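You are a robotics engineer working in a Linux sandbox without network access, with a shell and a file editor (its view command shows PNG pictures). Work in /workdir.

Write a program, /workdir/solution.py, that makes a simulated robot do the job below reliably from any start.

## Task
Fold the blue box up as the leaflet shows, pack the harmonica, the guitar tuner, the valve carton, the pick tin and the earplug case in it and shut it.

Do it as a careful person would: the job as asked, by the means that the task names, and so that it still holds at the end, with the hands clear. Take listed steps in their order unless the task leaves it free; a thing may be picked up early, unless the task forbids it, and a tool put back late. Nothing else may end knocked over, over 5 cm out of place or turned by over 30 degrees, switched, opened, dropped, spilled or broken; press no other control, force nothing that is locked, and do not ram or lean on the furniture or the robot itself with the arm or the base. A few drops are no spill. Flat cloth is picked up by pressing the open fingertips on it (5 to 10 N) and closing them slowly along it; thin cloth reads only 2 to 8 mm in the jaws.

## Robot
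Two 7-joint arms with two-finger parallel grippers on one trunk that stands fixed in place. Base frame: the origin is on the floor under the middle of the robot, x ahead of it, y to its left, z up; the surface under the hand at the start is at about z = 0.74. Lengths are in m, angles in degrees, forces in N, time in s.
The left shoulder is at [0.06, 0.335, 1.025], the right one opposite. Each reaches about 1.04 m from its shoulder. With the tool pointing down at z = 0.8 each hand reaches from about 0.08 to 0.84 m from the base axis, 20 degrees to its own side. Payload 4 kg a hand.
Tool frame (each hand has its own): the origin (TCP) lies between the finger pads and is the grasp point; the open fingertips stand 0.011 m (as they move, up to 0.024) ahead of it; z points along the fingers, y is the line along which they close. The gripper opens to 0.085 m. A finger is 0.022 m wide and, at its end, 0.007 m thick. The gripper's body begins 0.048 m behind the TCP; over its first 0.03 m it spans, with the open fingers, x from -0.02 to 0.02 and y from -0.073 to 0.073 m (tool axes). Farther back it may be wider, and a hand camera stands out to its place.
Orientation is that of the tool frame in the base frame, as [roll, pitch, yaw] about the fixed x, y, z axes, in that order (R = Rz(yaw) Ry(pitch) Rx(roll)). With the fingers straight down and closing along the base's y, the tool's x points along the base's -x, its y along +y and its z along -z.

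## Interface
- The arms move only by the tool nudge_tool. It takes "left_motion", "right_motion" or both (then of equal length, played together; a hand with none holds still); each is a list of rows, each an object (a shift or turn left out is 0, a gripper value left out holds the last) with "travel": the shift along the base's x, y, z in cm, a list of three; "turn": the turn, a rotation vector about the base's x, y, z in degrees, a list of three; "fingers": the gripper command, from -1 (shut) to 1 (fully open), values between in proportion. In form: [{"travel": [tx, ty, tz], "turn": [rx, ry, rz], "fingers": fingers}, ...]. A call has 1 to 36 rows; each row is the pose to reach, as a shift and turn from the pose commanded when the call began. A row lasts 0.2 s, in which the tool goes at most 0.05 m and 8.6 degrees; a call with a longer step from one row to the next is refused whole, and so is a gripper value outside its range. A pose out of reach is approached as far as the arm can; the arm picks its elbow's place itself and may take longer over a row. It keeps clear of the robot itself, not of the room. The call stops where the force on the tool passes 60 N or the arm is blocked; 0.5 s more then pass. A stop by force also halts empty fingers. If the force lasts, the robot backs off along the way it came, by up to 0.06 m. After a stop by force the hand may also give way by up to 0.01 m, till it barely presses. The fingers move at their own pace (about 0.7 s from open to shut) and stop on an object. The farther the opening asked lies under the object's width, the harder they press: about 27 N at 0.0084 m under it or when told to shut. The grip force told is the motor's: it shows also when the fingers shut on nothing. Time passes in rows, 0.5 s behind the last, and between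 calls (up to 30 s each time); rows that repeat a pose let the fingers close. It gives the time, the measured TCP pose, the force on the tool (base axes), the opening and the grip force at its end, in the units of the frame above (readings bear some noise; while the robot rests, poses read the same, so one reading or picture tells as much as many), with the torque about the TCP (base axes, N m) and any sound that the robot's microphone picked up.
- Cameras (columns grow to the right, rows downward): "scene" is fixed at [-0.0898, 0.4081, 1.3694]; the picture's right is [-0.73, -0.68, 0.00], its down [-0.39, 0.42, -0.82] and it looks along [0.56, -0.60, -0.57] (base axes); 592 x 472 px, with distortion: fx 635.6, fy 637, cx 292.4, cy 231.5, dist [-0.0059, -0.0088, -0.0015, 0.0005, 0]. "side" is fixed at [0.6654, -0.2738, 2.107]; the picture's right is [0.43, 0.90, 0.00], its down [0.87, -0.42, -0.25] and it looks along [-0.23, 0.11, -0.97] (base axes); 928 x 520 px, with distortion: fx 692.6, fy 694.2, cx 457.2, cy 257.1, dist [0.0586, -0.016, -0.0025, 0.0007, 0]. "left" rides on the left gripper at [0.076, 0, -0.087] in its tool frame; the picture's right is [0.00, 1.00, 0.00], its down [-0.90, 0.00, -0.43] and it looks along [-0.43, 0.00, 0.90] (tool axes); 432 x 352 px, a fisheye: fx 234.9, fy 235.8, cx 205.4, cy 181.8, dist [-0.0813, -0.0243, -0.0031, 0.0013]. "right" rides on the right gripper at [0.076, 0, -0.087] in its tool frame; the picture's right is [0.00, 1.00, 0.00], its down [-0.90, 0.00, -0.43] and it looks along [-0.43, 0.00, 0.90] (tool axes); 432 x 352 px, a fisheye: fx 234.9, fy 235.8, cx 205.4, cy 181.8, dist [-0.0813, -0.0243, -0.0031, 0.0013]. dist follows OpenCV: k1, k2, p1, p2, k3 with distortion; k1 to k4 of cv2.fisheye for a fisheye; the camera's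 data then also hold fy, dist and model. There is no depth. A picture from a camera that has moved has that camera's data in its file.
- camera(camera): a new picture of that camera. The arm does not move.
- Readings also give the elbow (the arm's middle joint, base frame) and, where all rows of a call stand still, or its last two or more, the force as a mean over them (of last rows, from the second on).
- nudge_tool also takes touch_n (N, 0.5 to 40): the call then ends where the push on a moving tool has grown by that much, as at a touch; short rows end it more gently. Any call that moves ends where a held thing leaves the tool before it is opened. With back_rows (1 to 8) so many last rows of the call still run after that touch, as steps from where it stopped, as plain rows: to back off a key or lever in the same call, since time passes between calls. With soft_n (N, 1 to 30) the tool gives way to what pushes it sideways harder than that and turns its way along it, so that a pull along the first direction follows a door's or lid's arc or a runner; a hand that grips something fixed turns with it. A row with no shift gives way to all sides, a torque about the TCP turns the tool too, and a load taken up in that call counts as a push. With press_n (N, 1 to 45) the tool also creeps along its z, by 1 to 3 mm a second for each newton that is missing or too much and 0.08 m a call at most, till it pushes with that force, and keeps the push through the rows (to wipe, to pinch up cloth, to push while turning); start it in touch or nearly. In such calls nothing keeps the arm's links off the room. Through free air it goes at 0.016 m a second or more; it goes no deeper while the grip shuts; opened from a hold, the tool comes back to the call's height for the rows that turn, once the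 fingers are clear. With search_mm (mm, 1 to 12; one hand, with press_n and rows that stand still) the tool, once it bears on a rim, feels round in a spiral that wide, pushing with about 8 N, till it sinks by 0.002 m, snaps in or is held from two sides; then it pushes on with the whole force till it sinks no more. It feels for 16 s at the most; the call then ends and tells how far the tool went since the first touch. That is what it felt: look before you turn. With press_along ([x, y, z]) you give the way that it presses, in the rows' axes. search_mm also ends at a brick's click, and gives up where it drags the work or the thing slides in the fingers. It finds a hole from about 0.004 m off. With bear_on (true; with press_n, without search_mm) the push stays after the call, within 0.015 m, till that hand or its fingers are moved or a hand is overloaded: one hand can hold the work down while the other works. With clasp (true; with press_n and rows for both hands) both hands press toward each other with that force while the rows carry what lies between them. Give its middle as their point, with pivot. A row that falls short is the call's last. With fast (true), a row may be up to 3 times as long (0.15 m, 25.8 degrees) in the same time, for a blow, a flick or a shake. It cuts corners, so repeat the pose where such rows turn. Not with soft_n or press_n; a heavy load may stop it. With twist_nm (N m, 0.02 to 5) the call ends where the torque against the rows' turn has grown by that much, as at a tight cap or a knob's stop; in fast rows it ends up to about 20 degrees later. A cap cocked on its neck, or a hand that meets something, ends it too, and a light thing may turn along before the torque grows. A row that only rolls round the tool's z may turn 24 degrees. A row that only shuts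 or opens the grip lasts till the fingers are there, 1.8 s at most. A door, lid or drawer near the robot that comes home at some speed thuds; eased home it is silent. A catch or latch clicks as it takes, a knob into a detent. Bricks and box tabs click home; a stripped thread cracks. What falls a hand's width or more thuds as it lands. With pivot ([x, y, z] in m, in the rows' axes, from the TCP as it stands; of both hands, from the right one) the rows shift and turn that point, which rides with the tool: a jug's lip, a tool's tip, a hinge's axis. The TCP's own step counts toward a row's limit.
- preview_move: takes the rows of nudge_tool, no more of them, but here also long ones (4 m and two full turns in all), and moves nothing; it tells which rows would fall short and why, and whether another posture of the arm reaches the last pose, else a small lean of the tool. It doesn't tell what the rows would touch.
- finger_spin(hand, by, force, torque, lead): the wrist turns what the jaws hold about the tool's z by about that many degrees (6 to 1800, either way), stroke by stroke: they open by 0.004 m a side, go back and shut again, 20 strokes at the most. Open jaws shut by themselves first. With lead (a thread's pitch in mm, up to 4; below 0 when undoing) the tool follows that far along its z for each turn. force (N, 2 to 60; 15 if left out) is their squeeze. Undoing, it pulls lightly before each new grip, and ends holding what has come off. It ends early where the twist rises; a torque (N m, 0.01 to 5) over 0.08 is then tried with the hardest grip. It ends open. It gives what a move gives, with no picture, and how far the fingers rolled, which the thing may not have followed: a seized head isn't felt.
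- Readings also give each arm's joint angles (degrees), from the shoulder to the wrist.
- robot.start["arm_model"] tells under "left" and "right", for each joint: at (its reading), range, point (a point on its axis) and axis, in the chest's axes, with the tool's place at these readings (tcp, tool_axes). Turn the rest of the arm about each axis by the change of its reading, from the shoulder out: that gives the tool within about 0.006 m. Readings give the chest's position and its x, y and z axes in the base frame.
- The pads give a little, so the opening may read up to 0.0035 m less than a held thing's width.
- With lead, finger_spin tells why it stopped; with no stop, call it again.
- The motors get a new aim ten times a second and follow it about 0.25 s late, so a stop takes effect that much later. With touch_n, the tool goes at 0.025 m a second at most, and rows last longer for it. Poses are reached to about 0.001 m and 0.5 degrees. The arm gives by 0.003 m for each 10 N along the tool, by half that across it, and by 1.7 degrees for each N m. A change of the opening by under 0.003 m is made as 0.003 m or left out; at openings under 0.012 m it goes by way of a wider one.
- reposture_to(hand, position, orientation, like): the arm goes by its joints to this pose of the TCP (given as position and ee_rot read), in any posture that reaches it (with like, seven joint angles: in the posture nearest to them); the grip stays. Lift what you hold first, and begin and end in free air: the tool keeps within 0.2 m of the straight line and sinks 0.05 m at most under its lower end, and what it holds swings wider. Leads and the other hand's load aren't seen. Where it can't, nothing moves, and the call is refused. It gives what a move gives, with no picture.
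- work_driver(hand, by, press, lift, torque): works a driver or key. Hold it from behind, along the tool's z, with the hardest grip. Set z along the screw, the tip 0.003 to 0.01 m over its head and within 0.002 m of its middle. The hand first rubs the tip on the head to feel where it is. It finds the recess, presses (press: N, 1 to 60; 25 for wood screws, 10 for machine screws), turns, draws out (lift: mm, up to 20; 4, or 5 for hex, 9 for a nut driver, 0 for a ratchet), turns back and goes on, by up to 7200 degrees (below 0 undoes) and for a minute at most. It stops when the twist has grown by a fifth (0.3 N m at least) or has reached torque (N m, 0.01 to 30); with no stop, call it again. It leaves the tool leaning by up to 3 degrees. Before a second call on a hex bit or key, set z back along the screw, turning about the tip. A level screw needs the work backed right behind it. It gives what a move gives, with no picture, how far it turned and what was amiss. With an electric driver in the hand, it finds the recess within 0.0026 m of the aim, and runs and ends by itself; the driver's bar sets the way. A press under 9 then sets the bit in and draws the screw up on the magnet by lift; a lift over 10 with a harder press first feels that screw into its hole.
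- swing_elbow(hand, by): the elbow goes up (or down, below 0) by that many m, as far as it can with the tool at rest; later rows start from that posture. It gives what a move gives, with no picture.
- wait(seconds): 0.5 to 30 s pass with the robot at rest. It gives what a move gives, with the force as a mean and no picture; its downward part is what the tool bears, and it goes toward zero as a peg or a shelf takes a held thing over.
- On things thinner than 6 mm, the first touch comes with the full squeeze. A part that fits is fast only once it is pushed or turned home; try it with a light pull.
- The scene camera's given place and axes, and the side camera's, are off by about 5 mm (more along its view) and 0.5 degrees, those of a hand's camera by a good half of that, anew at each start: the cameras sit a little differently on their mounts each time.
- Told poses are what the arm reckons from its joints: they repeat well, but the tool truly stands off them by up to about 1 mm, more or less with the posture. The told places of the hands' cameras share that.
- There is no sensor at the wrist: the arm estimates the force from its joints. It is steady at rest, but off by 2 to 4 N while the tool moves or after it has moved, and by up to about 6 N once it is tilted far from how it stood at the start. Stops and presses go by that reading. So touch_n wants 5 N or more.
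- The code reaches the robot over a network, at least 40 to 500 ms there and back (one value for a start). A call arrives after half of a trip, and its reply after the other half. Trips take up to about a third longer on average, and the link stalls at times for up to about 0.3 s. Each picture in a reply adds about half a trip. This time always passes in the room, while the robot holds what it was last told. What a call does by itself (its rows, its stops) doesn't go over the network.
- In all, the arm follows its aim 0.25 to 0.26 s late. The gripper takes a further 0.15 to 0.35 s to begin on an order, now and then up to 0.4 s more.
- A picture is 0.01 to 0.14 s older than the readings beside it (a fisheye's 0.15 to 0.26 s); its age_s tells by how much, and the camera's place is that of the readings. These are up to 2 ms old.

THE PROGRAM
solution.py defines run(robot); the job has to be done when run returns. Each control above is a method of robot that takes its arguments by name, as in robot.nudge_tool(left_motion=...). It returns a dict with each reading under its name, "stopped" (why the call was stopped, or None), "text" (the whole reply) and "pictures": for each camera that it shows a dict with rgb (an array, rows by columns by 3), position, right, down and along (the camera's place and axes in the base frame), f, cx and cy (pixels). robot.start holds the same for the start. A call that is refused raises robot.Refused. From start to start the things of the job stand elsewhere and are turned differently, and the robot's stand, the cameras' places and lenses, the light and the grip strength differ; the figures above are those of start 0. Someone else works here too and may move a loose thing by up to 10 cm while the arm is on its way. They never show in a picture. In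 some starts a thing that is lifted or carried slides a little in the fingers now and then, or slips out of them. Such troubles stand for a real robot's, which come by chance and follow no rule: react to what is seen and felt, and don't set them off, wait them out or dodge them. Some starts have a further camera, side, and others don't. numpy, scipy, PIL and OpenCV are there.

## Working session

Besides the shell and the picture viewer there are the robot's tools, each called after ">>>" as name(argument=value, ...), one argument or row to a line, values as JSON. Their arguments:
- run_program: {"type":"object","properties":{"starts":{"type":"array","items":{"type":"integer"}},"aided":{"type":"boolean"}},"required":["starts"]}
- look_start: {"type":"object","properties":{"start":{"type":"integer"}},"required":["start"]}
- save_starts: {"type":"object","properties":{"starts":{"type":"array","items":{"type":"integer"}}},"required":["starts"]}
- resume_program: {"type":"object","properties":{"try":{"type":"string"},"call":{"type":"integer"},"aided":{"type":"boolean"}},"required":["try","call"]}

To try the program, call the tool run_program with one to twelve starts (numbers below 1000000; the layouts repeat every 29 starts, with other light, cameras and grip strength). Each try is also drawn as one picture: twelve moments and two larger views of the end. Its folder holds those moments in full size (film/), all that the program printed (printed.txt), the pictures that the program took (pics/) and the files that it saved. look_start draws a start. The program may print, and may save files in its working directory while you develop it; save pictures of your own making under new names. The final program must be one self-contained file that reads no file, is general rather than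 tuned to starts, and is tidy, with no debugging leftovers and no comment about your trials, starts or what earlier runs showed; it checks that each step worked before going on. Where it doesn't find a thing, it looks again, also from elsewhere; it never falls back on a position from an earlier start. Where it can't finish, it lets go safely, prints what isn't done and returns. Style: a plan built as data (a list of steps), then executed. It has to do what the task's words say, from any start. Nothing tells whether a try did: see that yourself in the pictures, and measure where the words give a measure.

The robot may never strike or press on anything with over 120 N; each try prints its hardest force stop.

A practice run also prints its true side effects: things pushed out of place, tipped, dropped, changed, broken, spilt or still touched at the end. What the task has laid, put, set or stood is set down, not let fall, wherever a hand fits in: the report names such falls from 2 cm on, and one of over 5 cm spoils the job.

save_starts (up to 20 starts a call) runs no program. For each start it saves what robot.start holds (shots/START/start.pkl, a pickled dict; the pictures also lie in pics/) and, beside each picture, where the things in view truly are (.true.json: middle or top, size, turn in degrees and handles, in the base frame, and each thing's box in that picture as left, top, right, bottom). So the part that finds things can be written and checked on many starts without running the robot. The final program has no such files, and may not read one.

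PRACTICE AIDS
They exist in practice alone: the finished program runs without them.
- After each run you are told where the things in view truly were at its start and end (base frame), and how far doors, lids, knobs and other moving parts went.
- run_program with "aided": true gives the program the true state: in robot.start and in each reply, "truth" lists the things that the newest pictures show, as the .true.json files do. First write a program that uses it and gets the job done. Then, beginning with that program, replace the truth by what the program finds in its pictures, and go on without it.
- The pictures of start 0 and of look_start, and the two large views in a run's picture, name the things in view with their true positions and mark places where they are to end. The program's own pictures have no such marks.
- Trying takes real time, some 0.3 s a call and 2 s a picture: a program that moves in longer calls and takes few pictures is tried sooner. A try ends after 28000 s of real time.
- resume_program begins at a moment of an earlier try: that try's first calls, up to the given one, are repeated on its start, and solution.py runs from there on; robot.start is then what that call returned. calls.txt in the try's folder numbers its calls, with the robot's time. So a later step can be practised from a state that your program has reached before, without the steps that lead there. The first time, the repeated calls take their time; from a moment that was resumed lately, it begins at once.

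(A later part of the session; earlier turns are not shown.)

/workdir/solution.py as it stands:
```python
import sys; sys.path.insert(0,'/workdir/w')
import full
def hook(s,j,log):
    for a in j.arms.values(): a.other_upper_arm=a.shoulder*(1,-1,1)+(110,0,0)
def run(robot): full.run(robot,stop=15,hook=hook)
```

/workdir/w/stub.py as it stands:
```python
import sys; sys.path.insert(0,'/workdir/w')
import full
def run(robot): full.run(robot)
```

>>> resume_program(
  try="056_start6",
  call=249,
  aided=true,
)

```text
start 6: the program ran to its end; ended at 654 s after 40 calls; force stops 0; side effects: none; picture: runs/057_start6/film.png
truly, at the start (base frame, m): blue box middle [0.417, -0.085, 0.741], turned -177.0 degrees; harmonica middle [0.444, 0.328, 0.749], turned -118.0 degrees; blue box inside top [0.417, -0.086, 0.743], turned -177.0 degrees; guitar tuner middle [0.537, 0.329, 0.748], turned 120.0 degrees; valve carton middle [0.466, 0.191, 0.752], turned -62.0 degrees; pick tin middle [0.55, 0.139, 0.749], turned 91.0 degrees; earplug case middle [0.689, 0.13, 0.749], turned -82.0 degrees; blue box left side middle [0.54, -0.079, 0.741], turned to 0.0 degrees (shut 90.0, open 0.0); blue box front wall middle [0.412, 0.024, 0.741], turned to -0.0 degrees (shut 90.0, open 0.0); blue box left front ear middle [0.535, 0.029, 0.741], turned to -0.0 degrees (shut 90.0, open 0.0); blue box wall top middle [0.41, 0.054, 0.741], turned to -0.0 degrees (shut 90.0, open 0.0); blue box inner wall middle [0.409, 0.083, 0.741], turned to -0.0 degrees (shut 90.0, open 0.0); blue box back wall middle [0.422, -0.193, 0.741], turned to -0.0 degrees (shut 90.0, open 0.0); blue box left back ear middle [0.544, -0.186, 0.741], turned to 0.0 degrees (shut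 90.0, open 0.0); blue box right side middle [0.294, -0.09, 0.741], turned to -0.0 degrees (shut 90.0, open 0.0); blue box right front ear middle [0.289, 0.017, 0.741], turned to -0.0 degrees (shut 90.0, open 0.0)
truly, at the end (base frame, m): blue box middle [0.468, -0.15, 0.742], turned -178.0 degrees; harmonica middle [0.444, 0.328, 0.749], turned -118.0 degrees; blue box inside top [0.468, -0.152, 0.743], turned -178.0 degrees; guitar tuner middle [0.537, 0.329, 0.748], turned 120.0 degrees; valve carton middle [0.466, 0.191, 0.752], turned -62.0 degrees; pick tin middle [0.55, 0.139, 0.749], turned 91.0 degrees; earplug case middle [0.689, 0.13, 0.749], turned -82.0 degrees; blue box wall top middle [0.465, -0.072, 0.794], turned to 92.8 degrees (shut 90.0, open 0.0); blue box right back ear middle [0.404, -0.233, 0.768], turned to 87.9 degrees (shut 90.0, open 0.0); blue box left back ear middle [0.539, -0.227, 0.768], turned to 86.7 degrees (shut 90.0, open 0.0); blue box front wall middle [0.464, -0.069, 0.768], turned to 89.5 degrees (shut 90.0, open 0.0); blue box inner wall middle [0.465, -0.076, 0.768], turned to 86.4 degrees (shut 90.0, open 0.0); blue box right side middle [0.371, -0.155, 0.768], turned to 89.8 degrees (shut 90.0, open 0.0); blue box right front ear middle [0.397, -0.075, 0.768], turned to 89.6 degrees (shut 90.0, open 0.0); blue box back wall middle [0.473, -0.259, 0.742], turned to -0.1 degrees (shut 90.0, open 0.0); blue box left side middle [0.564, -0.146, 0.768], turned to 89.8 degrees (shut 90.0, open 0.0)
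truly, parts that move: blue box left side turns from 90 (shut) to 0 (open) degrees: 0 at the start, 0 to 146 on the way, 89.8 at the end; blue box front wall turns from 90 (shut) to 0 (open) degrees: -0 at the start, -0.1 to 90.5 on the way, 89.5 at the end; blue box left front ear turns from 90 (shut) to 0 (open) degrees: -0 at the start, -27.4 to 144.7 on the way, 89.6 at the end; blue box wall top turns from 90 (shut) to 0 (open) degrees: -0 at the start, -0 to 94.9 on the way, 92.8 at the end; blue box inner wall turns from 90 (shut) to 0 (open) degrees: -0 at the start, -0 to 150.4 on the way, 86.4 at the end; blue box back wall turns from 90 (shut) to 0 (open) degrees: -0 at the start, -0.5 to 0.2 on the way, -0.1 at the end; blue box left back ear turns from 90 (shut) to 0 (open) degrees: 0 at the start, -27.4 to 147.1 on the way, 86.7 at the end; blue box right side turns from 90 (shut) to 0 (open) degrees: -0 at the start, -0 to 146.6 on the way, 89.8 at the end
done t=654 wall=96
```

```bash
cd /workdir/w; grep -h '## held' ../runs/056_*/log.txt | sed 's/## held //' | sort | tr -s ' ' | cut -c1-60 | paste - - - ; cp stub.py ../solution.py
```

```text
earplug case [ 0.6 0.7 -7.9] tilt 3 w48.0	earplug case [ 0.8 -0. -8.4] tilt 0 w48.0	earplug case [-0.3 -0.1 -7.6] tilt 0 w48.0
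earplug case [-0.7 0.2 -8.2] tilt 0 w48.0	earplug case [-0.7 0.4 -8.1] tilt 0 w48.0	earplug case [-0.9 -0.3 -8.5] tilt 0 w47.9
guitar tuner [ 0.8 0.3 -6.7] tilt 0 w36.0	guitar tuner [ 1.1 -0.2 -6.5] tilt 0 w36.0	guitar tuner [ 1.2 0.5 -5.6] tilt 4 w36.3
guitar tuner [ 1.4 0.4 -6.9] tilt 0 w36.0	guitar tuner [-0.7 0.1 -6.3] tilt 0 w36.0	guitar tuner [-2. -0.5 -6.5] tilt 0 w36.0
harmonica [ 1. -0.4 -6.4] tilt 0 w28.0	harmonica [ 1.3 -0.4 -6.4] tilt 0 w27.9	harmonica [-0.5 0.7 -6.9] tilt 0 w27.9
harmonica [-1.6 0.4 -6.3] tilt 0 w28.1	harmonica [-1.7 0.1 -6. ] tilt 0 w28.1	harmonica [-2.2 0.4 -6.6] tilt 3 w28.1
pick tin [ 0.2 -0.2 -8.1] tilt 0 w59.0	pick tin [ 0.7 -0.3 -8.1] tilt 0 w58.8	pick tin [ 0.8 0.2 -7.8] tilt 0 w59.2
pick tin [-0. 0.4 -5.8] tilt 5 w60.1	pick tin [-0. -0.2 -9.2] tilt 0 w58.8	pick tin [-1.1 0.5 -8.6] tilt 2 w59.2
valve carton [ 0.4 -0.1 -10.1] tilt 1 w24.4	valve carton [ -0. -0.3 -10.9] tilt 0 w24.5	valve carton [ 2.3 0.6 -9.7] tilt 0 w24.6
valve carton [ 2.9 0.3 -9.1] tilt 0 w24.8	valve carton [-0.4 -0. -9.9] tilt 0 w24.3	valve carton [-0.4 -0.2 -9.1] tilt 1 w24.4
```

>>> run_program(
  starts=[101,113,87,89,90,91,92,94,95,96,98,99],
  aided=true,
)

```text
start 101: the program ran to its end; ended at 1149 s after 522 calls; force stops 0; side effects: none; picture: runs/058_start101/film.png
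truly, at the start (base frame, m): blue box middle [0.398, -0.215, 0.741], turned -155.0 degrees; harmonica middle [0.313, 0.054, 0.749], turned 176.0 degrees; blue box inside top [0.399, -0.217, 0.743], turned -155.0 degrees; guitar tuner middle [0.578, 0.118, 0.748], turned -63.0 degrees; valve carton middle [0.429, 0.05, 0.752], turned 146.0 degrees; pick tin middle [0.517, 0.024, 0.749], turned 87.0 degrees; earplug case middle [0.384, 0.274, 0.749], turned -109.0 degrees; blue box left side middle [0.51, -0.163, 0.741], turned to 0.0 degrees (shut 90.0, open 0.0); blue box front wall middle [0.352, -0.117, 0.741], turned to -0.0 degrees (shut 90.0, open 0.0); blue box left front ear middle [0.464, -0.066, 0.741], turned to -0.0 degrees (shut 90.0, open 0.0); blue box wall top middle [0.34, -0.09, 0.741], turned to -0.0 degrees (shut 90.0, open 0.0); blue box inner wall middle [0.327, -0.063, 0.741], turned to -0.0 degrees (shut 90.0, open 0.0); blue box back wall middle [0.444, -0.313, 0.741], turned to -0.0 degrees (shut 90.0, open 0.0); blue box left back ear middle [0.555, -0.261, 0.741], turned to 0.0 degrees (shut 90.0, open 0.0); blue box right side middle [0.287, -0.267, 0.741], turned to 0.0 degrees (shut 90.0, open 0.0); blue box right front ear middle [0.241, -0.17, 0.741], turned to -0.0 degrees (shut 90.0, open 0.0)
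truly, at the end (base frame, m): blue box middle [0.426, -0.163, 0.741], turned -173.0 degrees; harmonica middle [0.433, -0.214, 0.752], turned -173.0 degrees; blue box inside top [0.426, -0.165, 0.743], turned -173.0 degrees; guitar tuner middle [0.447, -0.143, 0.751], turned -83.0 degrees; valve carton middle [0.401, -0.151, 0.755], turned 97.0 degrees; pick tin middle [0.364, -0.17, 0.752], turned 98.0 degrees; earplug case middle [0.49, -0.154, 0.752], turned -83.0 degrees; blue box wall top middle [0.417, -0.086, 0.795], turned to 90.0 degrees (shut 90.0, open 0.0); blue box front wall middle [0.416, -0.082, 0.768], turned to 89.5 degrees (shut 90.0, open 0.0); blue box lid middle [0.427, -0.171, 0.793], turned to 93.1 degrees (shut 90.0, open 0.0); blue box inner wall middle [0.417, -0.089, 0.768], turned to 90.5 degrees (shut 90.0, open 0.0); blue box lid flap middle [0.418, -0.093, 0.77], turned to 85.4 degrees (shut 90.0, open 0.0); blue box left front ear middle [0.484, -0.077, 0.768], turned to 89.6 degrees (shut 90.0, open 0.0); blue box back wall middle [0.436, -0.246, 0.768], turned to 87.7 degrees (shut 90.0, open 0.0); blue box right back ear middle [0.369, -0.25, 0.768], turned to 89.5 degrees (shut 90.0, open 0.0); blue box left back ear middle [0.503, -0.233, 0.768], turned to 89.5 degrees (shut 90.0, open 0.0)
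truly, parts that move: blue box left side turns from 90 (shut) to 0 (open) degrees: 0 at the start, 0 to 147.3 on the way, 89.7 at the end; blue box front wall turns from 90 (shut) to 0 (open) degrees: -0 at the start, -0.1 to 90.6 on the way, 89.5 at the end; blue box left front ear turns from 90 (shut) to 0 (open) degrees: -0 at the start, -29.8 to 146.3 on the way, 89.6 at the end; blue box wall top turns from 90 (shut) to 0 (open) degrees: -0 at the start, -0 to 95 on the way, 90 at the end; blue box inner wall turns from 90 (shut) to 0 (open) degrees: -0 at the start, -0 to 151.2 on the way, 90.5 at the end; blue box back wall turns from 90 (shut) to 0 (open) degrees: -0 at the start, -0.4 to 90.5 on the way, 87.7 at the end; blue box left back ear turns from 90 (shut) to 0 (open) degrees: 0 at the start, -29.7 to 148.1 on the way, 89.5 at the end; blue box right side turns from 90 (shut) to 0 (open) degrees: 0 at the start, 0 to 143.2 on the way, 89.5 at the end
done t=1149 wall=1496

start 113: the program ran to its end; ended at 234 s after 91 calls; force stops 0; side effects: none; picture: runs/058_start113/film.png
truly, at the start (base frame, m): blue box middle [0.381, -0.305, 0.741], turned -171.0 degrees; harmonica middle [0.321, 0.132, 0.749], turned -74.0 degrees; blue box inside top [0.381, -0.307, 0.743], turned -171.0 degrees; guitar tuner middle [0.528, 0.109, 0.748], turned -165.0 degrees; valve carton middle [0.343, -0.004, 0.752], turned 127.0 degrees; pick tin middle [0.487, 0.008, 0.749], turned 79.0 degrees; earplug case middle [0.431, 0.124, 0.749], turned -39.0 degrees; blue box left side middle [0.503, -0.286, 0.741], turned to 0.0 degrees (shut 90.0, open 0.0); blue box left front ear middle [0.486, -0.18, 0.741], turned to -0.0 degrees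 (shut 90.0, open 0.0); box leaflet middle [0.708, -0.335, 0.873], turned -94.0 degrees; orange t-shirt middle [0.615, 0.345, 0.778], its own corners (two of the hem, then the upper outer ends) [[0.603, 0.326, 0.745], [0.612, 0.377, 0.746], [0.585, 0.433, 0.745], [0.676, 0.295, 0.745]], the middle of its top edge [0.608, 0.37, 0.813], 18% lying open; blue box front wall middle [0.364, -0.198, 0.741], turned to -0.0 degrees (shut 90.0, open 0.0); blue box wall top middle [0.36, -0.169, 0.741], turned to -0.0 degrees (shut 90.0, open 0.0); blue box left back ear middle [0.519, -0.392, 0.741], turned to 0.0 degrees (shut 90.0, open 0.0); blue box inner wall middle [0.355, -0.14, 0.741], turned to -0.0 degrees (shut 90.0, open 0.0); blue box back wall middle [0.398, -0.412, 0.741], turned to -0.0 degrees (shut 90.0, open 0.0)
truly, at the end (base frame, m): blue box middle [0.391, -0.242, 0.742], turned -180.0 degrees; harmonica middle [0.321, 0.132, 0.749], turned -74.0 degrees; blue box inside top [0.391, -0.244, 0.743], turned -180.0 degrees; guitar tuner middle [0.528, 0.109, 0.748], turned -165.0 degrees; valve carton middle [0.343, -0.004, 0.752], turned 127.0 degrees; pick tin middle [0.487, 0.008, 0.749], turned 79.0 degrees; earplug case middle [0.431, 0.124, 0.749], turned -39.0 degrees; blue box inner wall middle [0.391, -0.075, 0.742], turned to -0.0 degrees (shut 90.0, open 0.0); blue box wall top middle [0.391, -0.104, 0.742], turned to -0.0 degrees (shut 90.0, open 0.0); blue box right back ear middle [0.289, -0.35, 0.768], turned to -7.0 degrees (shut 90.0, open 0.0); blue box right front ear middle [0.289, -0.135, 0.768], turned to -7.0 degrees (shut 90.0, open 0.0); blue box right side middle [0.292, -0.242, 0.768], turned to 85.1 degrees (shut 90.0, open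 0.0); blue box back wall middle [0.391, -0.35, 0.742], turned to -0.2 degrees (shut 90.0, open 0.0); blue box front wall middle [0.391, -0.134, 0.742], turned to 0.2 degrees (shut 90.0, open 0.0); blue box left back ear middle [0.514, -0.35, 0.742], turned to 0.2 degrees (shut 90.0, open 0.0); blue box left front ear middle [0.514, -0.134, 0.742], turned to 0.2 degrees (shut 90.0, open 0.0)
truly, parts that move: blue box left side turns from 90 (shut) to 0 (open) degrees: 0 at the start, 0 to 0.2 on the way, 0.2 at the end; blue box left front ear turns from 90 (shut) to 0 (open) degrees: -0 at the start, -0 to 0.2 on the way, 0.2 at the end; blue box front wall turns from 90 (shut) to 0 (open) degrees: -0 at the start, -0 to 0.2 on the way, 0.2 at the end; blue box wall top turns from 90 (shut) to 0 (open) degrees: -0 at the start, -0 to -0 on the way, -0 at the end; blue box left back ear turns from 90 (shut) to 0 (open) degrees: 0 at the start, 0 to 0.2 on the way, 0.2 at the end; blue box inner wall turns from 90 (shut) to 0 (open) degrees: -0 at the start, -0 to -0 on the way, -0 at the end; blue box back wall turns from 90 (shut) to 0 (open) degrees: -0 at the start, -0.5 to 0.2 on the way, -0.2 at the end; blue box right side turns from 90 (shut) to 0 (open) degrees: 0 at the start, 0 to 142.7 on the way, 85.1 at the end
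NOT DONE 3 fold up the far side ['the far side stands at -1 degrees']

start 87: the program ran to its end; ended at 1202 s after 520 calls; force stops 0; side effects: none; picture: runs/058_start87/film.png
truly, at the start (base frame, m): blue box middle [0.476, -0.194, 0.741], turned 161.0 degrees; harmonica middle [0.475, 0.194, 0.749], turned -141.0 degrees; blue box inside top [0.475, -0.196, 0.743], turned 161.0 degrees; guitar tuner middle [0.574, 0.054, 0.748], turned -70.0 degrees; valve carton middle [0.4, 0.049, 0.752], turned -171.0 degrees; pick tin middle [0.271, -0.041, 0.749], turned -9.0 degrees; earplug case middle [0.495, 0.074, 0.749], turned 32.0 degrees; blue box left back ear middle [0.558, -0.335, 0.741], turned to 0.0 degrees (shut 90.0, open 0.0); blue box left side middle [0.592, -0.233, 0.741], turned to 0.0 degrees (shut 90.0, open 0.0); blue box back wall middle [0.441, -0.297, 0.741], turned to -0.0 degrees (shut 90.0, open 0.0); blue box left lid wing middle [0.513, -0.433, 0.741], turned to 0.0 degrees (shut 90.0, open 0.0); orange t-shirt middle [0.615, 0.394, 0.778], its own corners (two of the hem, then the upper outer ends) [[0.603, 0.375, 0.745], [0.612, 0.427, 0.746], [0.586, 0.483, 0.745], [0.676, 0.345, 0.745]], the middle of its top edge [0.608, 0.42, 0.813], 18% lying open; box leaflet middle [0.752, -0.189, 0.873], turned -95.0 degrees; blue box lid middle [0.408, -0.394, 0.741], turned to 0.0 degrees (shut 90.0, open 0.0); blue box left front ear middle [0.627, -0.131, 0.741], turned to -0.0 degrees (shut 90.0, open 0.0); blue box front wall middle [0.51, -0.091, 0.741], turned to -0.0 degrees (shut 90.0, open 0.0)
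truly, at the end (base frame, m): blue box middle [0.473, -0.153, 0.741], turned -176.0 degrees; harmonica middle [0.474, -0.206, 0.752], turned -176.0 degrees; blue box inside top [0.473, -0.154, 0.743], turned -176.0 degrees; guitar tuner middle [0.496, -0.136, 0.751], turned -86.0 degrees; valve carton middle [0.448, -0.14, 0.755], turned 94.0 degrees; pick tin middle [0.411, -0.157, 0.752], turned 94.0 degrees; earplug case middle [0.538, -0.148, 0.752], turned 93.0 degrees; blue box wall top middle [0.468, -0.074, 0.795], turned to 89.7 degrees (shut 90.0, open 0.0); blue box front wall middle [0.468, -0.071, 0.768], turned to 89.5 degrees (shut 90.0, open 0.0); blue box inner wall middle [0.468, -0.078, 0.768], turned to 90.8 degrees (shut 90.0, open 0.0); blue box lid middle [0.473, -0.16, 0.792], turned to 93.7 degrees (shut 90.0, open 0.0); blue box lid flap middle [0.468, -0.082, 0.768], turned to 84.7 degrees (shut 90.0, open 0.0); blue box right front ear middle [0.401, -0.079, 0.768], turned to 89.6 degrees (shut 90.0, open 0.0); blue box left front ear middle [0.535, -0.07, 0.768], turned to 89.6 degrees (shut 90.0, open 0.0); blue box back wall middle [0.478, -0.235, 0.768], turned to 87.7 degrees (shut 90.0, open 0.0); blue box right back ear middle [0.411, -0.235, 0.768], turned to 89.5 degrees (shut 90.0, open 0.0)
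truly, parts that move: blue box left back ear turns from 90 (shut) to 0 (open) degrees: 0 at the start, -27 to 149.3 on the way, 89.4 at the end; blue box left side turns from 90 (shut) to 0 (open) degrees: 0 at the start, 0 to 145.9 on the way, 89.6 at the end; blue box back wall turns from 90 (shut) to 0 (open) degrees: -0 at the start, -0.5 to 90.5 on the way, 87.7 at the end; blue box left lid wing turns from 90 (shut) to 0 (open) degrees: 0 at the start, 0 to 161.3 on the way, 96.1 at the end; blue box lid turns from 90 (shut) to 0 (open) degrees: 0 at the start, -0.2 to 93.7 on the way, 93.7 at the end; blue box left front ear turns from 90 (shut) to 0 (open) degrees: -0 at the start, -27 to 147.1 on the way, 89.6 at the end; blue box front wall turns from 90 (shut) to 0 (open) degrees: -0 at the start, -0.1 to 90.5 on the way, 89.5 at the end; blue box right back ear turns from 90 (shut) to 0 (open) degrees: 0 at the start, -39.2 to 148.5 on the way, 89.5 at the end
done t=1202 wall=1624

start 89: the program ran to its end; ended at 1159 s after 524 calls; force stops 0; side effects: none; picture: runs/058_start89/film.png
truly, at the start (base frame, m): blue box middle [0.366, -0.24, 0.741], turned -179.0 degrees; harmonica middle [0.328, 0.112, 0.749], turned 65.0 degrees; blue box inside top [0.366, -0.242, 0.743], turned -179.0 degrees; guitar tuner middle [0.623, 0.138, 0.748], turned 108.0 degrees; valve carton middle [0.494, 0.063, 0.752], turned -23.0 degrees; pick tin middle [0.389, 0.008, 0.749], turned 167.0 degrees; earplug case middle [0.436, 0.181, 0.749], turned 136.0 degrees; blue box left side middle [0.49, -0.239, 0.741], turned to 0.0 degrees (shut 90.0, open 0.0); blue box left front ear middle [0.488, -0.131, 0.741], turned to -0.0 degrees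 (shut 90.0, open 0.0); blue box left back ear middle [0.491, -0.346, 0.741], turned to 0.0 degrees (shut 90.0, open 0.0); blue box front wall middle [0.365, -0.132, 0.741], turned to -0.0 degrees (shut 90.0, open 0.0); blue box wall top middle [0.364, -0.102, 0.741], turned to -0.0 degrees (shut 90.0, open 0.0); blue box back wall middle [0.368, -0.349, 0.741], turned to -0.0 degrees (shut 90.0, open 0.0); blue box inner wall middle [0.364, -0.073, 0.741], turned to -0.0 degrees (shut 90.0, open 0.0); box leaflet middle [0.788, -0.244, 0.873], turned -83.0 degrees; orange t-shirt middle [0.665, 0.395, 0.778], its own corners (two of the hem, then the upper outer ends) [[0.653, 0.376, 0.745], [0.662, 0.427, 0.746], [0.635, 0.483, 0.745], [0.726, 0.345, 0.745]], the middle of its top edge [0.658, 0.42, 0.813], 18% lying open
truly, at the end (base frame, m): blue box middle [0.47, -0.172, 0.741], turned -178.0 degrees; harmonica middle [0.469, -0.223, 0.752], turned -177.0 degrees; blue box inside top [0.47, -0.174, 0.743], turned -178.0 degrees; guitar tuner middle [0.493, -0.154, 0.751], turned 92.0 degrees; valve carton middle [0.445, -0.157, 0.755], turned -87.0 degrees; pick tin middle [0.406, -0.173, 0.752], turned -87.0 degrees; earplug case middle [0.533, -0.169, 0.752], turned 92.0 degrees; blue box wall top middle [0.467, -0.094, 0.795], turned to 90.0 degrees (shut 90.0, open 0.0); blue box front wall middle [0.466, -0.091, 0.768], turned to 89.5 degrees (shut 90.0, open 0.0); blue box inner wall middle [0.467, -0.097, 0.768], turned to 90.4 degrees (shut 90.0, open 0.0); blue box lid flap middle [0.467, -0.102, 0.771], turned to 85.5 degrees (shut 90.0, open 0.0); blue box lid middle [0.47, -0.179, 0.794], turned to 92.9 degrees (shut 90.0, open 0.0); blue box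 right front ear middle [0.399, -0.097, 0.768], turned to 89.6 degrees (shut 90.0, open 0.0); blue box left front ear middle [0.534, -0.091, 0.768], turned to 89.6 degrees (shut 90.0, open 0.0); blue box back wall middle [0.473, -0.255, 0.768], turned to 87.7 degrees (shut 90.0, open 0.0); blue box right back ear middle [0.405, -0.253, 0.768], turned to 89.5 degrees (shut 90.0, open 0.0)
truly, parts that move: blue box left side turns from 90 (shut) to 0 (open) degrees: 0 at the start, 0 to 144.7 on the way, 89.7 at the end; blue box left front ear turns from 90 (shut) to 0 (open) degrees: -0 at the start, -23.8 to 144.9 on the way, 89.6 at the end; blue box left back ear turns from 90 (shut) to 0 (open) degrees: 0 at the start, -23.7 to 147.8 on the way, 89.5 at the end; blue box front wall turns from 90 (shut) to 0 (open) degrees: -0 at the start, -0.1 to 90.5 on the way, 89.5 at the end; blue box wall top turns from 90 (shut) to 0 (open) degrees: -0 at the start, -0 to 95 on the way, 90 at the end; blue box back wall turns from 90 (shut) to 0 (open) degrees: -0 at the start, -0.3 to 90.4 on the way, 87.7 at the end; blue box inner wall turns from 90 (shut) to 0 (open) degrees: -0 at the start, -0 to 151.5 on the way, 90.4 at the end; blue box left lid wing turns from 90 (shut) to 0 (open) degrees: 0 at the start, 0 to 160.4 on the way, 95.7 at the end
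done t=1159 wall=1587

start 90: the program ran to its end; ended at 1236 s after 515 calls; force stops 0; side effects: none; picture: runs/058_start90/film.png
truly, at the start (base frame, m): blue box middle [0.61, -0.157, 0.741], turned 175.0 degrees; harmonica middle [0.468, 0.066, 0.749], turned -134.0 degrees; blue box inside top [0.609, -0.158, 0.743], turned 175.0 degrees; guitar tuner middle [0.621, 0.099, 0.748], turned -128.0 degrees; valve carton middle [0.402, 0.2, 0.752], turned -173.0 degrees; pick tin middle [0.712, 0.118, 0.749], turned 87.0 degrees; earplug case middle [0.521, 0.247, 0.749], turned 170.0 degrees; blue box right side middle [0.487, -0.146, 0.741], turned to 0.0 degrees (shut 90.0, open 0.0); blue box right back ear middle [0.477, -0.253, 0.741], turned to 0.0 degrees (shut 90.0, open 0.0); blue box back wall middle [0.6, -0.265, 0.741], turned to -0.0 degrees (shut 90.0, open 0.0); blue box right front ear middle [0.497, -0.039, 0.741], turned to -0.0 degrees (shut 90.0, open 0.0); blue box right lid wing middle [0.478, -0.361, 0.741], turned to 0.0 degrees (shut 90.0, open 0.0); blue box front wall middle [0.619, -0.049, 0.741], turned to -0.0 degrees (shut 90.0, open 0.0); blue box lid middle [0.591, -0.367, 0.741], turned to 0.0 degrees (shut 90.0, open 0.0); blue box wall top middle [0.622, -0.019, 0.741], turned to -0.0 degrees (shut 90.0, open 0.0); blue box left side middle [0.732, -0.168, 0.741], turned to 0.0 degrees (shut 90.0, open 0.0)
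truly, at the end (base frame, m): blue box middle [0.472, -0.153, 0.741], turned -176.0 degrees; harmonica middle [0.477, -0.203, 0.752], turned -176.0 degrees; blue box inside top [0.472, -0.155, 0.743], turned -176.0 degrees; guitar tuner middle [0.495, -0.134, 0.751], turned 94.0 degrees; valve carton middle [0.448, -0.138, 0.755], turned 95.0 degrees; pick tin middle [0.411, -0.155, 0.752], turned 94.0 degrees; earplug case middle [0.536, -0.146, 0.752], turned -85.0 degrees; blue box wall top middle [0.467, -0.075, 0.795], turned to 89.0 degrees (shut 90.0, open 0.0); blue box front wall middle [0.467, -0.071, 0.768], turned to 89.5 degrees (shut 90.0, open 0.0); blue box inner wall middle [0.467, -0.078, 0.769], turned to 91.5 degrees (shut 90.0, open 0.0); blue box lid flap middle [0.468, -0.082, 0.772], turned to 85.9 degrees (shut 90.0, open 0.0); blue box lid middle [0.473, -0.16, 0.794], turned to 92.5 degrees (shut 90.0, open 0.0); blue box right front ear middle [0.4, -0.079, 0.768], turned to 89.6 degrees (shut 90.0, open 0.0); blue box left front ear middle [0.534, -0.07, 0.768], turned to 89.6 degrees (shut 90.0, open 0.0); blue box back wall middle [0.478, -0.235, 0.768], turned to 87.6 degrees (shut 90.0, open 0.0); blue box right back ear middle [0.41, -0.236, 0.768], turned to 89.5 degrees (shut 90.0, open 0.0)
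truly, parts that move: blue box right side turns from 90 (shut) to 0 (open) degrees: 0 at the start, 0 to 146.5 on the way, 89.6 at the end; blue box right back ear turns from 90 (shut) to 0 (open) degrees: 0 at the start, -27.9 to 149.2 on the way, 89.5 at the end; blue box back wall turns from 90 (shut) to 0 (open) degrees: -0 at the start, -0.3 to 90.4 on the way, 87.6 at the end; blue box right front ear turns from 90 (shut) to 0 (open) degrees: -0 at the start, -27.9 to 146.4 on the way, 89.6 at the end; blue box right lid wing turns from 90 (shut) to 0 (open) degrees: 0 at the start, 0 to 158.3 on the way, 94.2 at the end; blue box front wall turns from 90 (shut) to 0 (open) degrees: -0 at the start, -0.1 to 90.5 on the way, 89.5 at the end; blue box lid turns from 90 (shut) to 0 (open) degrees: 0 at the start, -0.2 to 92.5 on the way, 92.5 at the end; blue box wall top turns from 90 (shut) to 0 (open) degrees: -0 at the start, -0 to 95 on the way, 89 at the end
done t=1235 wall=1576

start 91: the program ran to its end; ended at 952 s after 393 calls; force stops 0; side effects: none; picture: runs/058_start91/film.png
truly, at the start (base frame, m): blue box middle [0.447, -0.155, 0.741], turned 160.0 degrees; harmonica middle [0.464, 0.22, 0.749], turned -112.0 degrees; blue box inside top [0.447, -0.157, 0.743], turned 160.0 degrees; guitar tuner middle [0.714, 0.23, 0.748], turned -170.0 degrees; valve carton middle [0.425, 0.341, 0.752], turned 114.0 degrees; pick tin middle [0.356, 0.138, 0.749], turned 169.0 degrees; earplug case middle [0.643, 0.299, 0.749], turned -119.0 degrees; blue box left front ear middle [0.599, -0.096, 0.741], turned to -0.0 degrees (shut 90.0, open 0.0); blue box front wall middle [0.484, -0.053, 0.741], turned to -0.0 degrees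 (shut 90.0, open 0.0); blue box wall top middle [0.494, -0.025, 0.741], turned to -0.0 degrees (shut 90.0, open 0.0); blue box inner wall middle [0.504, 0.002, 0.741], turned to -0.0 degrees (shut 90.0, open 0.0); blue box left side middle [0.563, -0.197, 0.741], turned to 0.0 degrees (shut 90.0, open 0.0); box leaflet middle [0.779, -0.057, 0.873], turned -73.0 degrees; blue box right front ear middle [0.368, -0.012, 0.741], turned to -0.0 degrees (shut 90.0, open 0.0); blue box left back ear middle [0.526, -0.298, 0.741], turned to 0.0 degrees (shut 90.0, open 0.0); blue box back wall middle [0.41, -0.257, 0.741], turned to -0.0 degrees (shut 90.0, open 0.0)
truly, at the end (base frame, m): blue box middle [0.338, -0.243, 0.741], turned 174.0 degrees; harmonica middle [0.464, 0.22, 0.749], turned -112.0 degrees; blue box inside top [0.338, -0.245, 0.743], turned 174.0 degrees; guitar tuner middle [0.498, -0.103, 0.748], turned 94.0 degrees; valve carton middle [0.425, 0.341, 0.752], turned 114.0 degrees; pick tin middle [0.356, 0.138, 0.749], turned 169.0 degrees; earplug case middle [0.643, 0.299, 0.749], turned -119.0 degrees; blue box wall top middle [0.346, -0.165, 0.794], turned to 92.4 degrees (shut 90.0, open 0.0); blue box left front ear middle [0.413, -0.173, 0.768], turned to 89.6 degrees (shut 90.0, open 0.0); blue box left side middle [0.434, -0.254, 0.768], turned to 89.7 degrees (shut 90.0, open 0.0); blue box inner wall middle [0.346, -0.169, 0.768], turned to 86.8 degrees (shut 90.0, open 0.0); blue box front wall middle [0.346, -0.162, 0.768], turned to 89.5 degrees (shut 90.0, open 0.0); blue box left back ear middle [0.397, -0.33, 0.768], turned to 87.4 degrees (shut 90.0, open 0.0); blue box left lid wing middle [0.407, -0.435, 0.83], turned to 97.8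 degrees (shut 90.0, open 0.0); box leaflet middle [0.656, -0.347, 0.873], turned -28.0 degrees; blue box back wall middle [0.327, -0.347, 0.756], turned to 33.1 degrees (shut 90.0, open 0.0)
truly, parts that move: blue box left front ear turns from 90 (shut) to 0 (open) degrees: -0 at the start, -27.8 to 148 on the way, 89.6 at the end; blue box front wall turns from 90 (shut) to 0 (open) degrees: -0 at the start, -0.1 to 90.5 on the way, 89.5 at the end; blue box wall top turns from 90 (shut) to 0 (open) degrees: -0 at the start, -0 to 95.1 on the way, 92.4 at the end; blue box inner wall turns from 90 (shut) to 0 (open) degrees: -0 at the start, -0 to 152.1 on the way, 86.8 at the end; blue box left side turns from 90 (shut) to 0 (open) degrees: 0 at the start, 0 to 146.2 on the way, 89.7 at the end; blue box right front ear turns from 90 (shut) to 0 (open) degrees: -0 at the start, -30.4 to 146.8 on the way, 89.6 at the end; blue box left back ear turns from 90 (shut) to 0 (open) degrees: 0 at the start, -27.8 to 148 on the way, 87.4 at the end; blue box back wall turns from 90 (shut) to 0 (open) degrees: -0 at the start, -0.7 to 81.6 on the way, 33.1 at the end
EXC 22 pack the guitar tuner Failed('the pictures do not show the box as expected')

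start 92: the program ran to its end; ended at 1154 s after 529 calls; force stops 0; side effects: none; picture: runs/058_start92/film.png
truly, at the start (base frame, m): blue box middle [0.45, -0.14, 0.741], turned 160.0 degrees; harmonica middle [0.352, 0.144, 0.749], turned 111.0 degrees; blue box inside top [0.449, -0.142, 0.743], turned 160.0 degrees; guitar tuner middle [0.634, 0.181, 0.748], turned -34.0 degrees; valve carton middle [0.553, 0.195, 0.752], turned -82.0 degrees; pick tin middle [0.392, 0.251, 0.749], turned -125.0 degrees; earplug case middle [0.487, 0.146, 0.749], turned 44.0 degrees; orange t-shirt middle [0.665, 0.444, 0.778], its own corners (two of the hem, then the upper outer ends) [[0.653, 0.425, 0.745], [0.662, 0.477, 0.746], [0.636, 0.533, 0.745], [0.726, 0.395, 0.745]], the middle of its top edge [0.658, 0.47, 0.813], 18% lying open; blue box left side middle [0.566, -0.182, 0.741], turned to 0.0 degrees (shut 90.0, open 0.0); card tray middle [0.665, 0.455, 0.762], turned -90.0 degrees; blue box left back ear middle [0.53, -0.283, 0.741], turned to 0.0 degrees (shut 90.0, open 0.0); folded orange t-shirt middle [0.413, 0.49, 0.771], turned -89.0 degrees; blue box back wall middle [0.414, -0.242, 0.741], turned to -0.0 degrees (shut 90.0, open 0.0); blue box left front ear middle [0.602, -0.08, 0.741], turned to -0.0 degrees (shut 90.0, open 0.0); folded orange t-shirt middle [0.423, 0.494, 0.75], turned -91.0 degrees; blue box front wall middle [0.486, -0.038, 0.741], turned to -0.0 degrees (shut 90.0, open 0.0)
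truly, at the end (base frame, m): blue box middle [0.471, -0.151, 0.741], turned -176.0 degrees; harmonica middle [0.472, -0.202, 0.752], turned -176.0 degrees; blue box inside top [0.471, -0.153, 0.743], turned -176.0 degrees; guitar tuner middle [0.496, -0.133, 0.751], turned -86.0 degrees; valve carton middle [0.448, -0.137, 0.755], turned -86.0 degrees; pick tin middle [0.409, -0.154, 0.752], turned -87.0 degrees; earplug case middle [0.536, -0.146, 0.752], turned 94.0 degrees; blue box wall top middle [0.466, -0.073, 0.795], turned to 89.6 degrees (shut 90.0, open 0.0); blue box front wall middle [0.466, -0.069, 0.768], turned to 89.5 degrees (shut 90.0, open 0.0); blue box inner wall middle [0.466, -0.076, 0.768], turned to 90.9 degrees (shut 90.0, open 0.0); blue box lid flap middle [0.467, -0.08, 0.771], turned to 85.5 degrees (shut 90.0, open 0.0); blue box lid middle [0.471, -0.158, 0.794], turned to 92.9 degrees (shut 90.0, open 0.0); blue box right front ear middle [0.399, -0.077, 0.768], turned to 89.6 degrees (shut 90.0, open 0.0); blue box left front ear middle [0.533, -0.068, 0.768], turned to 89.6 degrees (shut 90.0, open 0.0); blue box back wall middle [0.476, -0.233, 0.768], turned to 87.7 degrees (shut 90.0, open 0.0); blue box right back ear middle [0.409, -0.233, 0.768], turned to 89.5 degrees (shut 90.0, open 0.0)
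truly, parts that move: blue box left side turns from 90 (shut) to 0 (open) degrees: 0 at the start, 0 to 145.8 on the way, 89.7 at the end; blue box left back ear turns from 90 (shut) to 0 (open) degrees: 0 at the start, -26.8 to 147.9 on the way, 89.4 at the end; blue box back wall turns from 90 (shut) to 0 (open) degrees: -0 at the start, -0.5 to 90.1 on the way, 87.7 at the end; blue box left front ear turns from 90 (shut) to 0 (open) degrees: -0 at the start, -26.8 to 148.1 on the way, 89.6 at the end; blue box front wall turns from 90 (shut) to 0 (open) degrees: -0 at the start, -0.1 to 90.5 on the way, 89.5 at the end; blue box inner wall turns from 90 (shut) to 0 (open) degrees: -0 at the start, -0 to 154.3 on the way, 90.9 at the end; blue box wall top turns from 90 (shut) to 0 (open) degrees: -0 at the start, -0 to 95 on the way, 89.6 at the end; blue box left lid wing turns from 90 (shut) to 0 (open) degrees: 0 at the start, 0 to 162.1 on the way, 96.6 at the end
done t=1154 wall=1582

start 94: the program ran to its end; ended at 1125 s after 501 calls; force stops 0; side effects: none; picture: runs/058_start94/film.png
truly, at the start (base frame, m): blue box middle [0.51, -0.109, 0.741], turned 179.0 degrees; harmonica middle [0.398, 0.234, 0.749], turned 78.0 degrees; blue box inside top [0.51, -0.111, 0.743], turned 179.0 degrees; guitar tuner middle [0.597, 0.263, 0.748], turned -50.0 degrees; valve carton middle [0.359, 0.084, 0.752], turned 120.0 degrees; pick tin middle [0.495, 0.231, 0.749], turned 20.0 degrees; earplug case middle [0.514, 0.144, 0.749], turned 36.0 degrees; folded orange t-shirt middle [0.463, 0.54, 0.771], turned -89.0 degrees; orange t-shirt middle [0.715, 0.494, 0.778], its own corners (two of the hem, then the upper outer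 ends) [[0.703, 0.475, 0.745], [0.712, 0.527, 0.746], [0.686, 0.583, 0.745], [0.776, 0.445, 0.745]], the middle of its top edge [0.708, 0.52, 0.813], 18% lying open; blue box right side middle [0.386, -0.107, 0.741], turned to 0.0 degrees (shut 90.0, open 0.0); blue box right back ear middle [0.385, -0.215, 0.741], turned to 0.0 degrees (shut 90.0, open 0.0); blue box back wall middle [0.508, -0.217, 0.741], turned to -0.0 degrees (shut 90.0, open 0.0); folded orange t-shirt middle [0.473, 0.544, 0.75], turned -91.0 degrees; card tray middle [0.715, 0.505, 0.762], turned -90.0 degrees; blue box inner wall middle [0.512, 0.058, 0.741], turned to -0.0 degrees (shut 90.0, open 0.0); blue box right front ear middle [0.388, 0.0, 0.741], turned to -0.0 degrees (shut 90.0, open 0.0)
truly, at the end (base frame, m): blue box middle [0.47, -0.125, 0.741], turned -177.0 degrees; harmonica middle [0.469, -0.175, 0.752], turned -177.0 degrees; blue box inside top [0.47, -0.126, 0.743], turned -177.0 degrees; guitar tuner middle [0.493, -0.105, 0.751], turned -87.0 degrees; valve carton middle [0.445, -0.109, 0.755], turned 93.0 degrees; pick tin middle [0.407, -0.125, 0.752], turned 93.0 degrees; earplug case middle [0.534, -0.119, 0.752], turned 93.0 degrees; blue box wall top middle [0.466, -0.046, 0.795], turned to 90.4 degrees (shut 90.0, open 0.0); blue box front wall middle [0.466, -0.043, 0.768], turned to 89.5 degrees (shut 90.0, open 0.0); blue box inner wall middle [0.466, -0.049, 0.768], turned to 90.1 degrees (shut 90.0, open 0.0); blue box lid middle [0.471, -0.132, 0.792], turned to 93.8 degrees (shut 90.0, open 0.0); blue box lid flap middle [0.466, -0.054, 0.768], turned to 84.6 degrees (shut 90.0, open 0.0); blue box right front ear middle [0.399, -0.05, 0.768], turned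 to 89.6 degrees (shut 90.0, open 0.0); blue box left front ear middle [0.533, -0.043, 0.768], turned to 89.6 degrees (shut 90.0, open 0.0); blue box back wall middle [0.475, -0.207, 0.768], turned to 87.7 degrees (shut 90.0, open 0.0); blue box right back ear middle [0.408, -0.207, 0.768], turned to 89.5 degrees (shut 90.0, open 0.0)
truly, parts that move: blue box right side turns from 90 (shut) to 0 (open) degrees: 0 at the start, 0 to 146.8 on the way, 89.6 at the end; blue box right back ear turns from 90 (shut) to 0 (open) degrees: 0 at the start, -27.9 to 148.9 on the way, 89.5 at the end; blue box back wall turns from 90 (shut) to 0 (open) degrees: -0 at the start, -0.9 to 90.5 on the way, 87.7 at the end; blue box inner wall turns from 90 (shut) to 0 (open) degrees: -0 at the start, -0 to 151.5 on the way, 90.1 at the end; blue box right front ear turns from 90 (shut) to 0 (open) degrees: -0 at the start, -27.9 to 148 on the way, 89.6 at the end; blue box wall top turns from 90 (shut) to 0 (open) degrees: -0 at the start, -0 to 95 on the way, 90.4 at the end; blue box front wall turns from 90 (shut) to 0 (open) degrees: -0 at the start, -0.1 to 90.5 on the way, 89.5 at the end; blue box right lid wing turns from 90 (shut) to 0 (open) degrees: 0 at the start, 0 to 163.9 on the way, 97.8 at the end
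done t=1124 wall=1472

start 95: the program ran to its end; ended at 1240 s after 500 calls; force stops 0; side effects: none; picture: runs/058_start95/film.png
truly, at the start (base frame, m): blue box middle [0.446, -0.095, 0.741], turned 169.0 degrees; harmonica middle [0.327, 0.153, 0.749], turned -54.0 degrees; blue box inside top [0.446, -0.097, 0.743], turned 169.0 degrees; guitar tuner middle [0.558, 0.131, 0.748], turned -160.0 degrees; valve carton middle [0.397, 0.346, 0.752], turned -73.0 degrees; pick tin middle [0.507, 0.279, 0.749], turned -93.0 degrees; earplug case middle [0.414, 0.251, 0.749], turned 3.0 degrees; folded orange t-shirt middle [0.413, 0.54, 0.771], turned -89.0 degrees; orange t-shirt middle [0.665, 0.495, 0.778], its own corners (two of the hem, then the upper outer ends) [[0.653, 0.476, 0.745], [0.662, 0.527, 0.746], [0.635, 0.583, 0.745], [0.726, 0.445, 0.745]], the middle of its top edge [0.658, 0.52, 0.813], 18% lying open; folded orange t-shirt middle [0.423, 0.545, 0.75], turned -91.0 degrees; blue box front wall middle [0.467, 0.011, 0.741], turned to -0.0 degrees (shut 90.0, open 0.0); blue box left side middle [0.567, -0.119, 0.741], turned to 0.0 degrees (shut 90.0, open 0.0); blue box wall top middle [0.473, 0.04, 0.741], turned to -0.0 degrees (shut 90.0, open 0.0); blue box back wall middle [0.425, -0.202, 0.741], turned to -0.0 degrees (shut 90.0, open 0.0); blue box right side middle [0.325, -0.072, 0.741], turned to 0.0 degrees (shut 90.0, open 0.0); card tray middle [0.665, 0.505, 0.762], turned -90.0 degrees
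truly, at the end (base frame, m): blue box middle [0.411, 0.034, 0.741], turned -167.0 degrees; harmonica middle [0.327, 0.153, 0.749], turned -54.0 degrees; blue box inside top [0.411, 0.032, 0.743], turned -167.0 degrees; guitar tuner middle [0.431, 0.061, 0.751], turned 103.0 degrees; valve carton middle [0.397, 0.346, 0.752], turned -73.0 degrees; pick tin middle [0.507, 0.279, 0.749], turned -93.0 degrees; earplug case middle [0.414, 0.251, 0.749], turned 3.0 degrees; blue box wall top middle [0.393, 0.11, 0.794], turned to 92.5 degrees (shut 90.0, open 0.0); blue box front wall middle [0.392, 0.113, 0.768], turned to 89.5 degrees (shut 90.0, open 0.0); blue box inner wall middle [0.394, 0.107, 0.768], turned to 86.7 degrees (shut 90.0, open 0.0); blue box right front ear middle [0.327, 0.095, 0.768], turned to 89.6 degrees (shut 90.0, open 0.0); blue box left front ear middle [0.458, 0.126, 0.768], turned to 89.6 degrees (shut 90.0, open 0.0); blue box right lid wing middle [0.369, -0.178, 0.812], turned to 97.3 degrees (shut 90.0, open 0.0); blue box right back ear middle [0.364, -0.059, 0.768], turned to 87.1 degrees (shut 90.0, open 0.0); blue box left lid wing middle [0.543, -0.136, 0.812], turned to 96.1 degrees (shut 90.0, open 0.0); blue box lid middle [0.457, -0.162, 0.792], turned to -1.0 degrees (shut 90.0, open 0.0)
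truly, parts that move: blue box front wall turns from 90 (shut) to 0 (open) degrees: -0 at the start, -0.1 to 90.5 on the way, 89.5 at the end; blue box left side turns from 90 (shut) to 0 (open) degrees: 0 at the start, 0 to 143.6 on the way, 89.6 at the end; blue box wall top turns from 90 (shut) to 0 (open) degrees: -0 at the start, -0 to 95 on the way, 92.5 at the end; blue box back wall turns from 90 (shut) to 0 (open) degrees: -0 at the start, -0.4 to 74.8 on the way, 23.7 at the end; blue box right side turns from 90 (shut) to 0 (open) degrees: 0 at the start, 0 to 148.4 on the way, 89.7 at the end; blue box inner wall turns from 90 (shut) to 0 (open) degrees: -0 at the start, -0 to 152 on the way, 86.7 at the end; blue box left front ear turns from 90 (shut) to 0 (open) degrees: -0 at the start, -20.8 to 147.2 on the way, 89.6 at the end; blue box right front ear turns from 90 (shut) to 0 (open) degrees: -0 at the start, -35.2 to 145.7 on the way, 89.6 at the end
NOT DONE 23 pack the valve carton ['it is not seen in its place']

start 96: the program ran to its end; ended at 1187 s after 524 calls; force stops 0; side effects: none; picture: runs/058_start96/film.png
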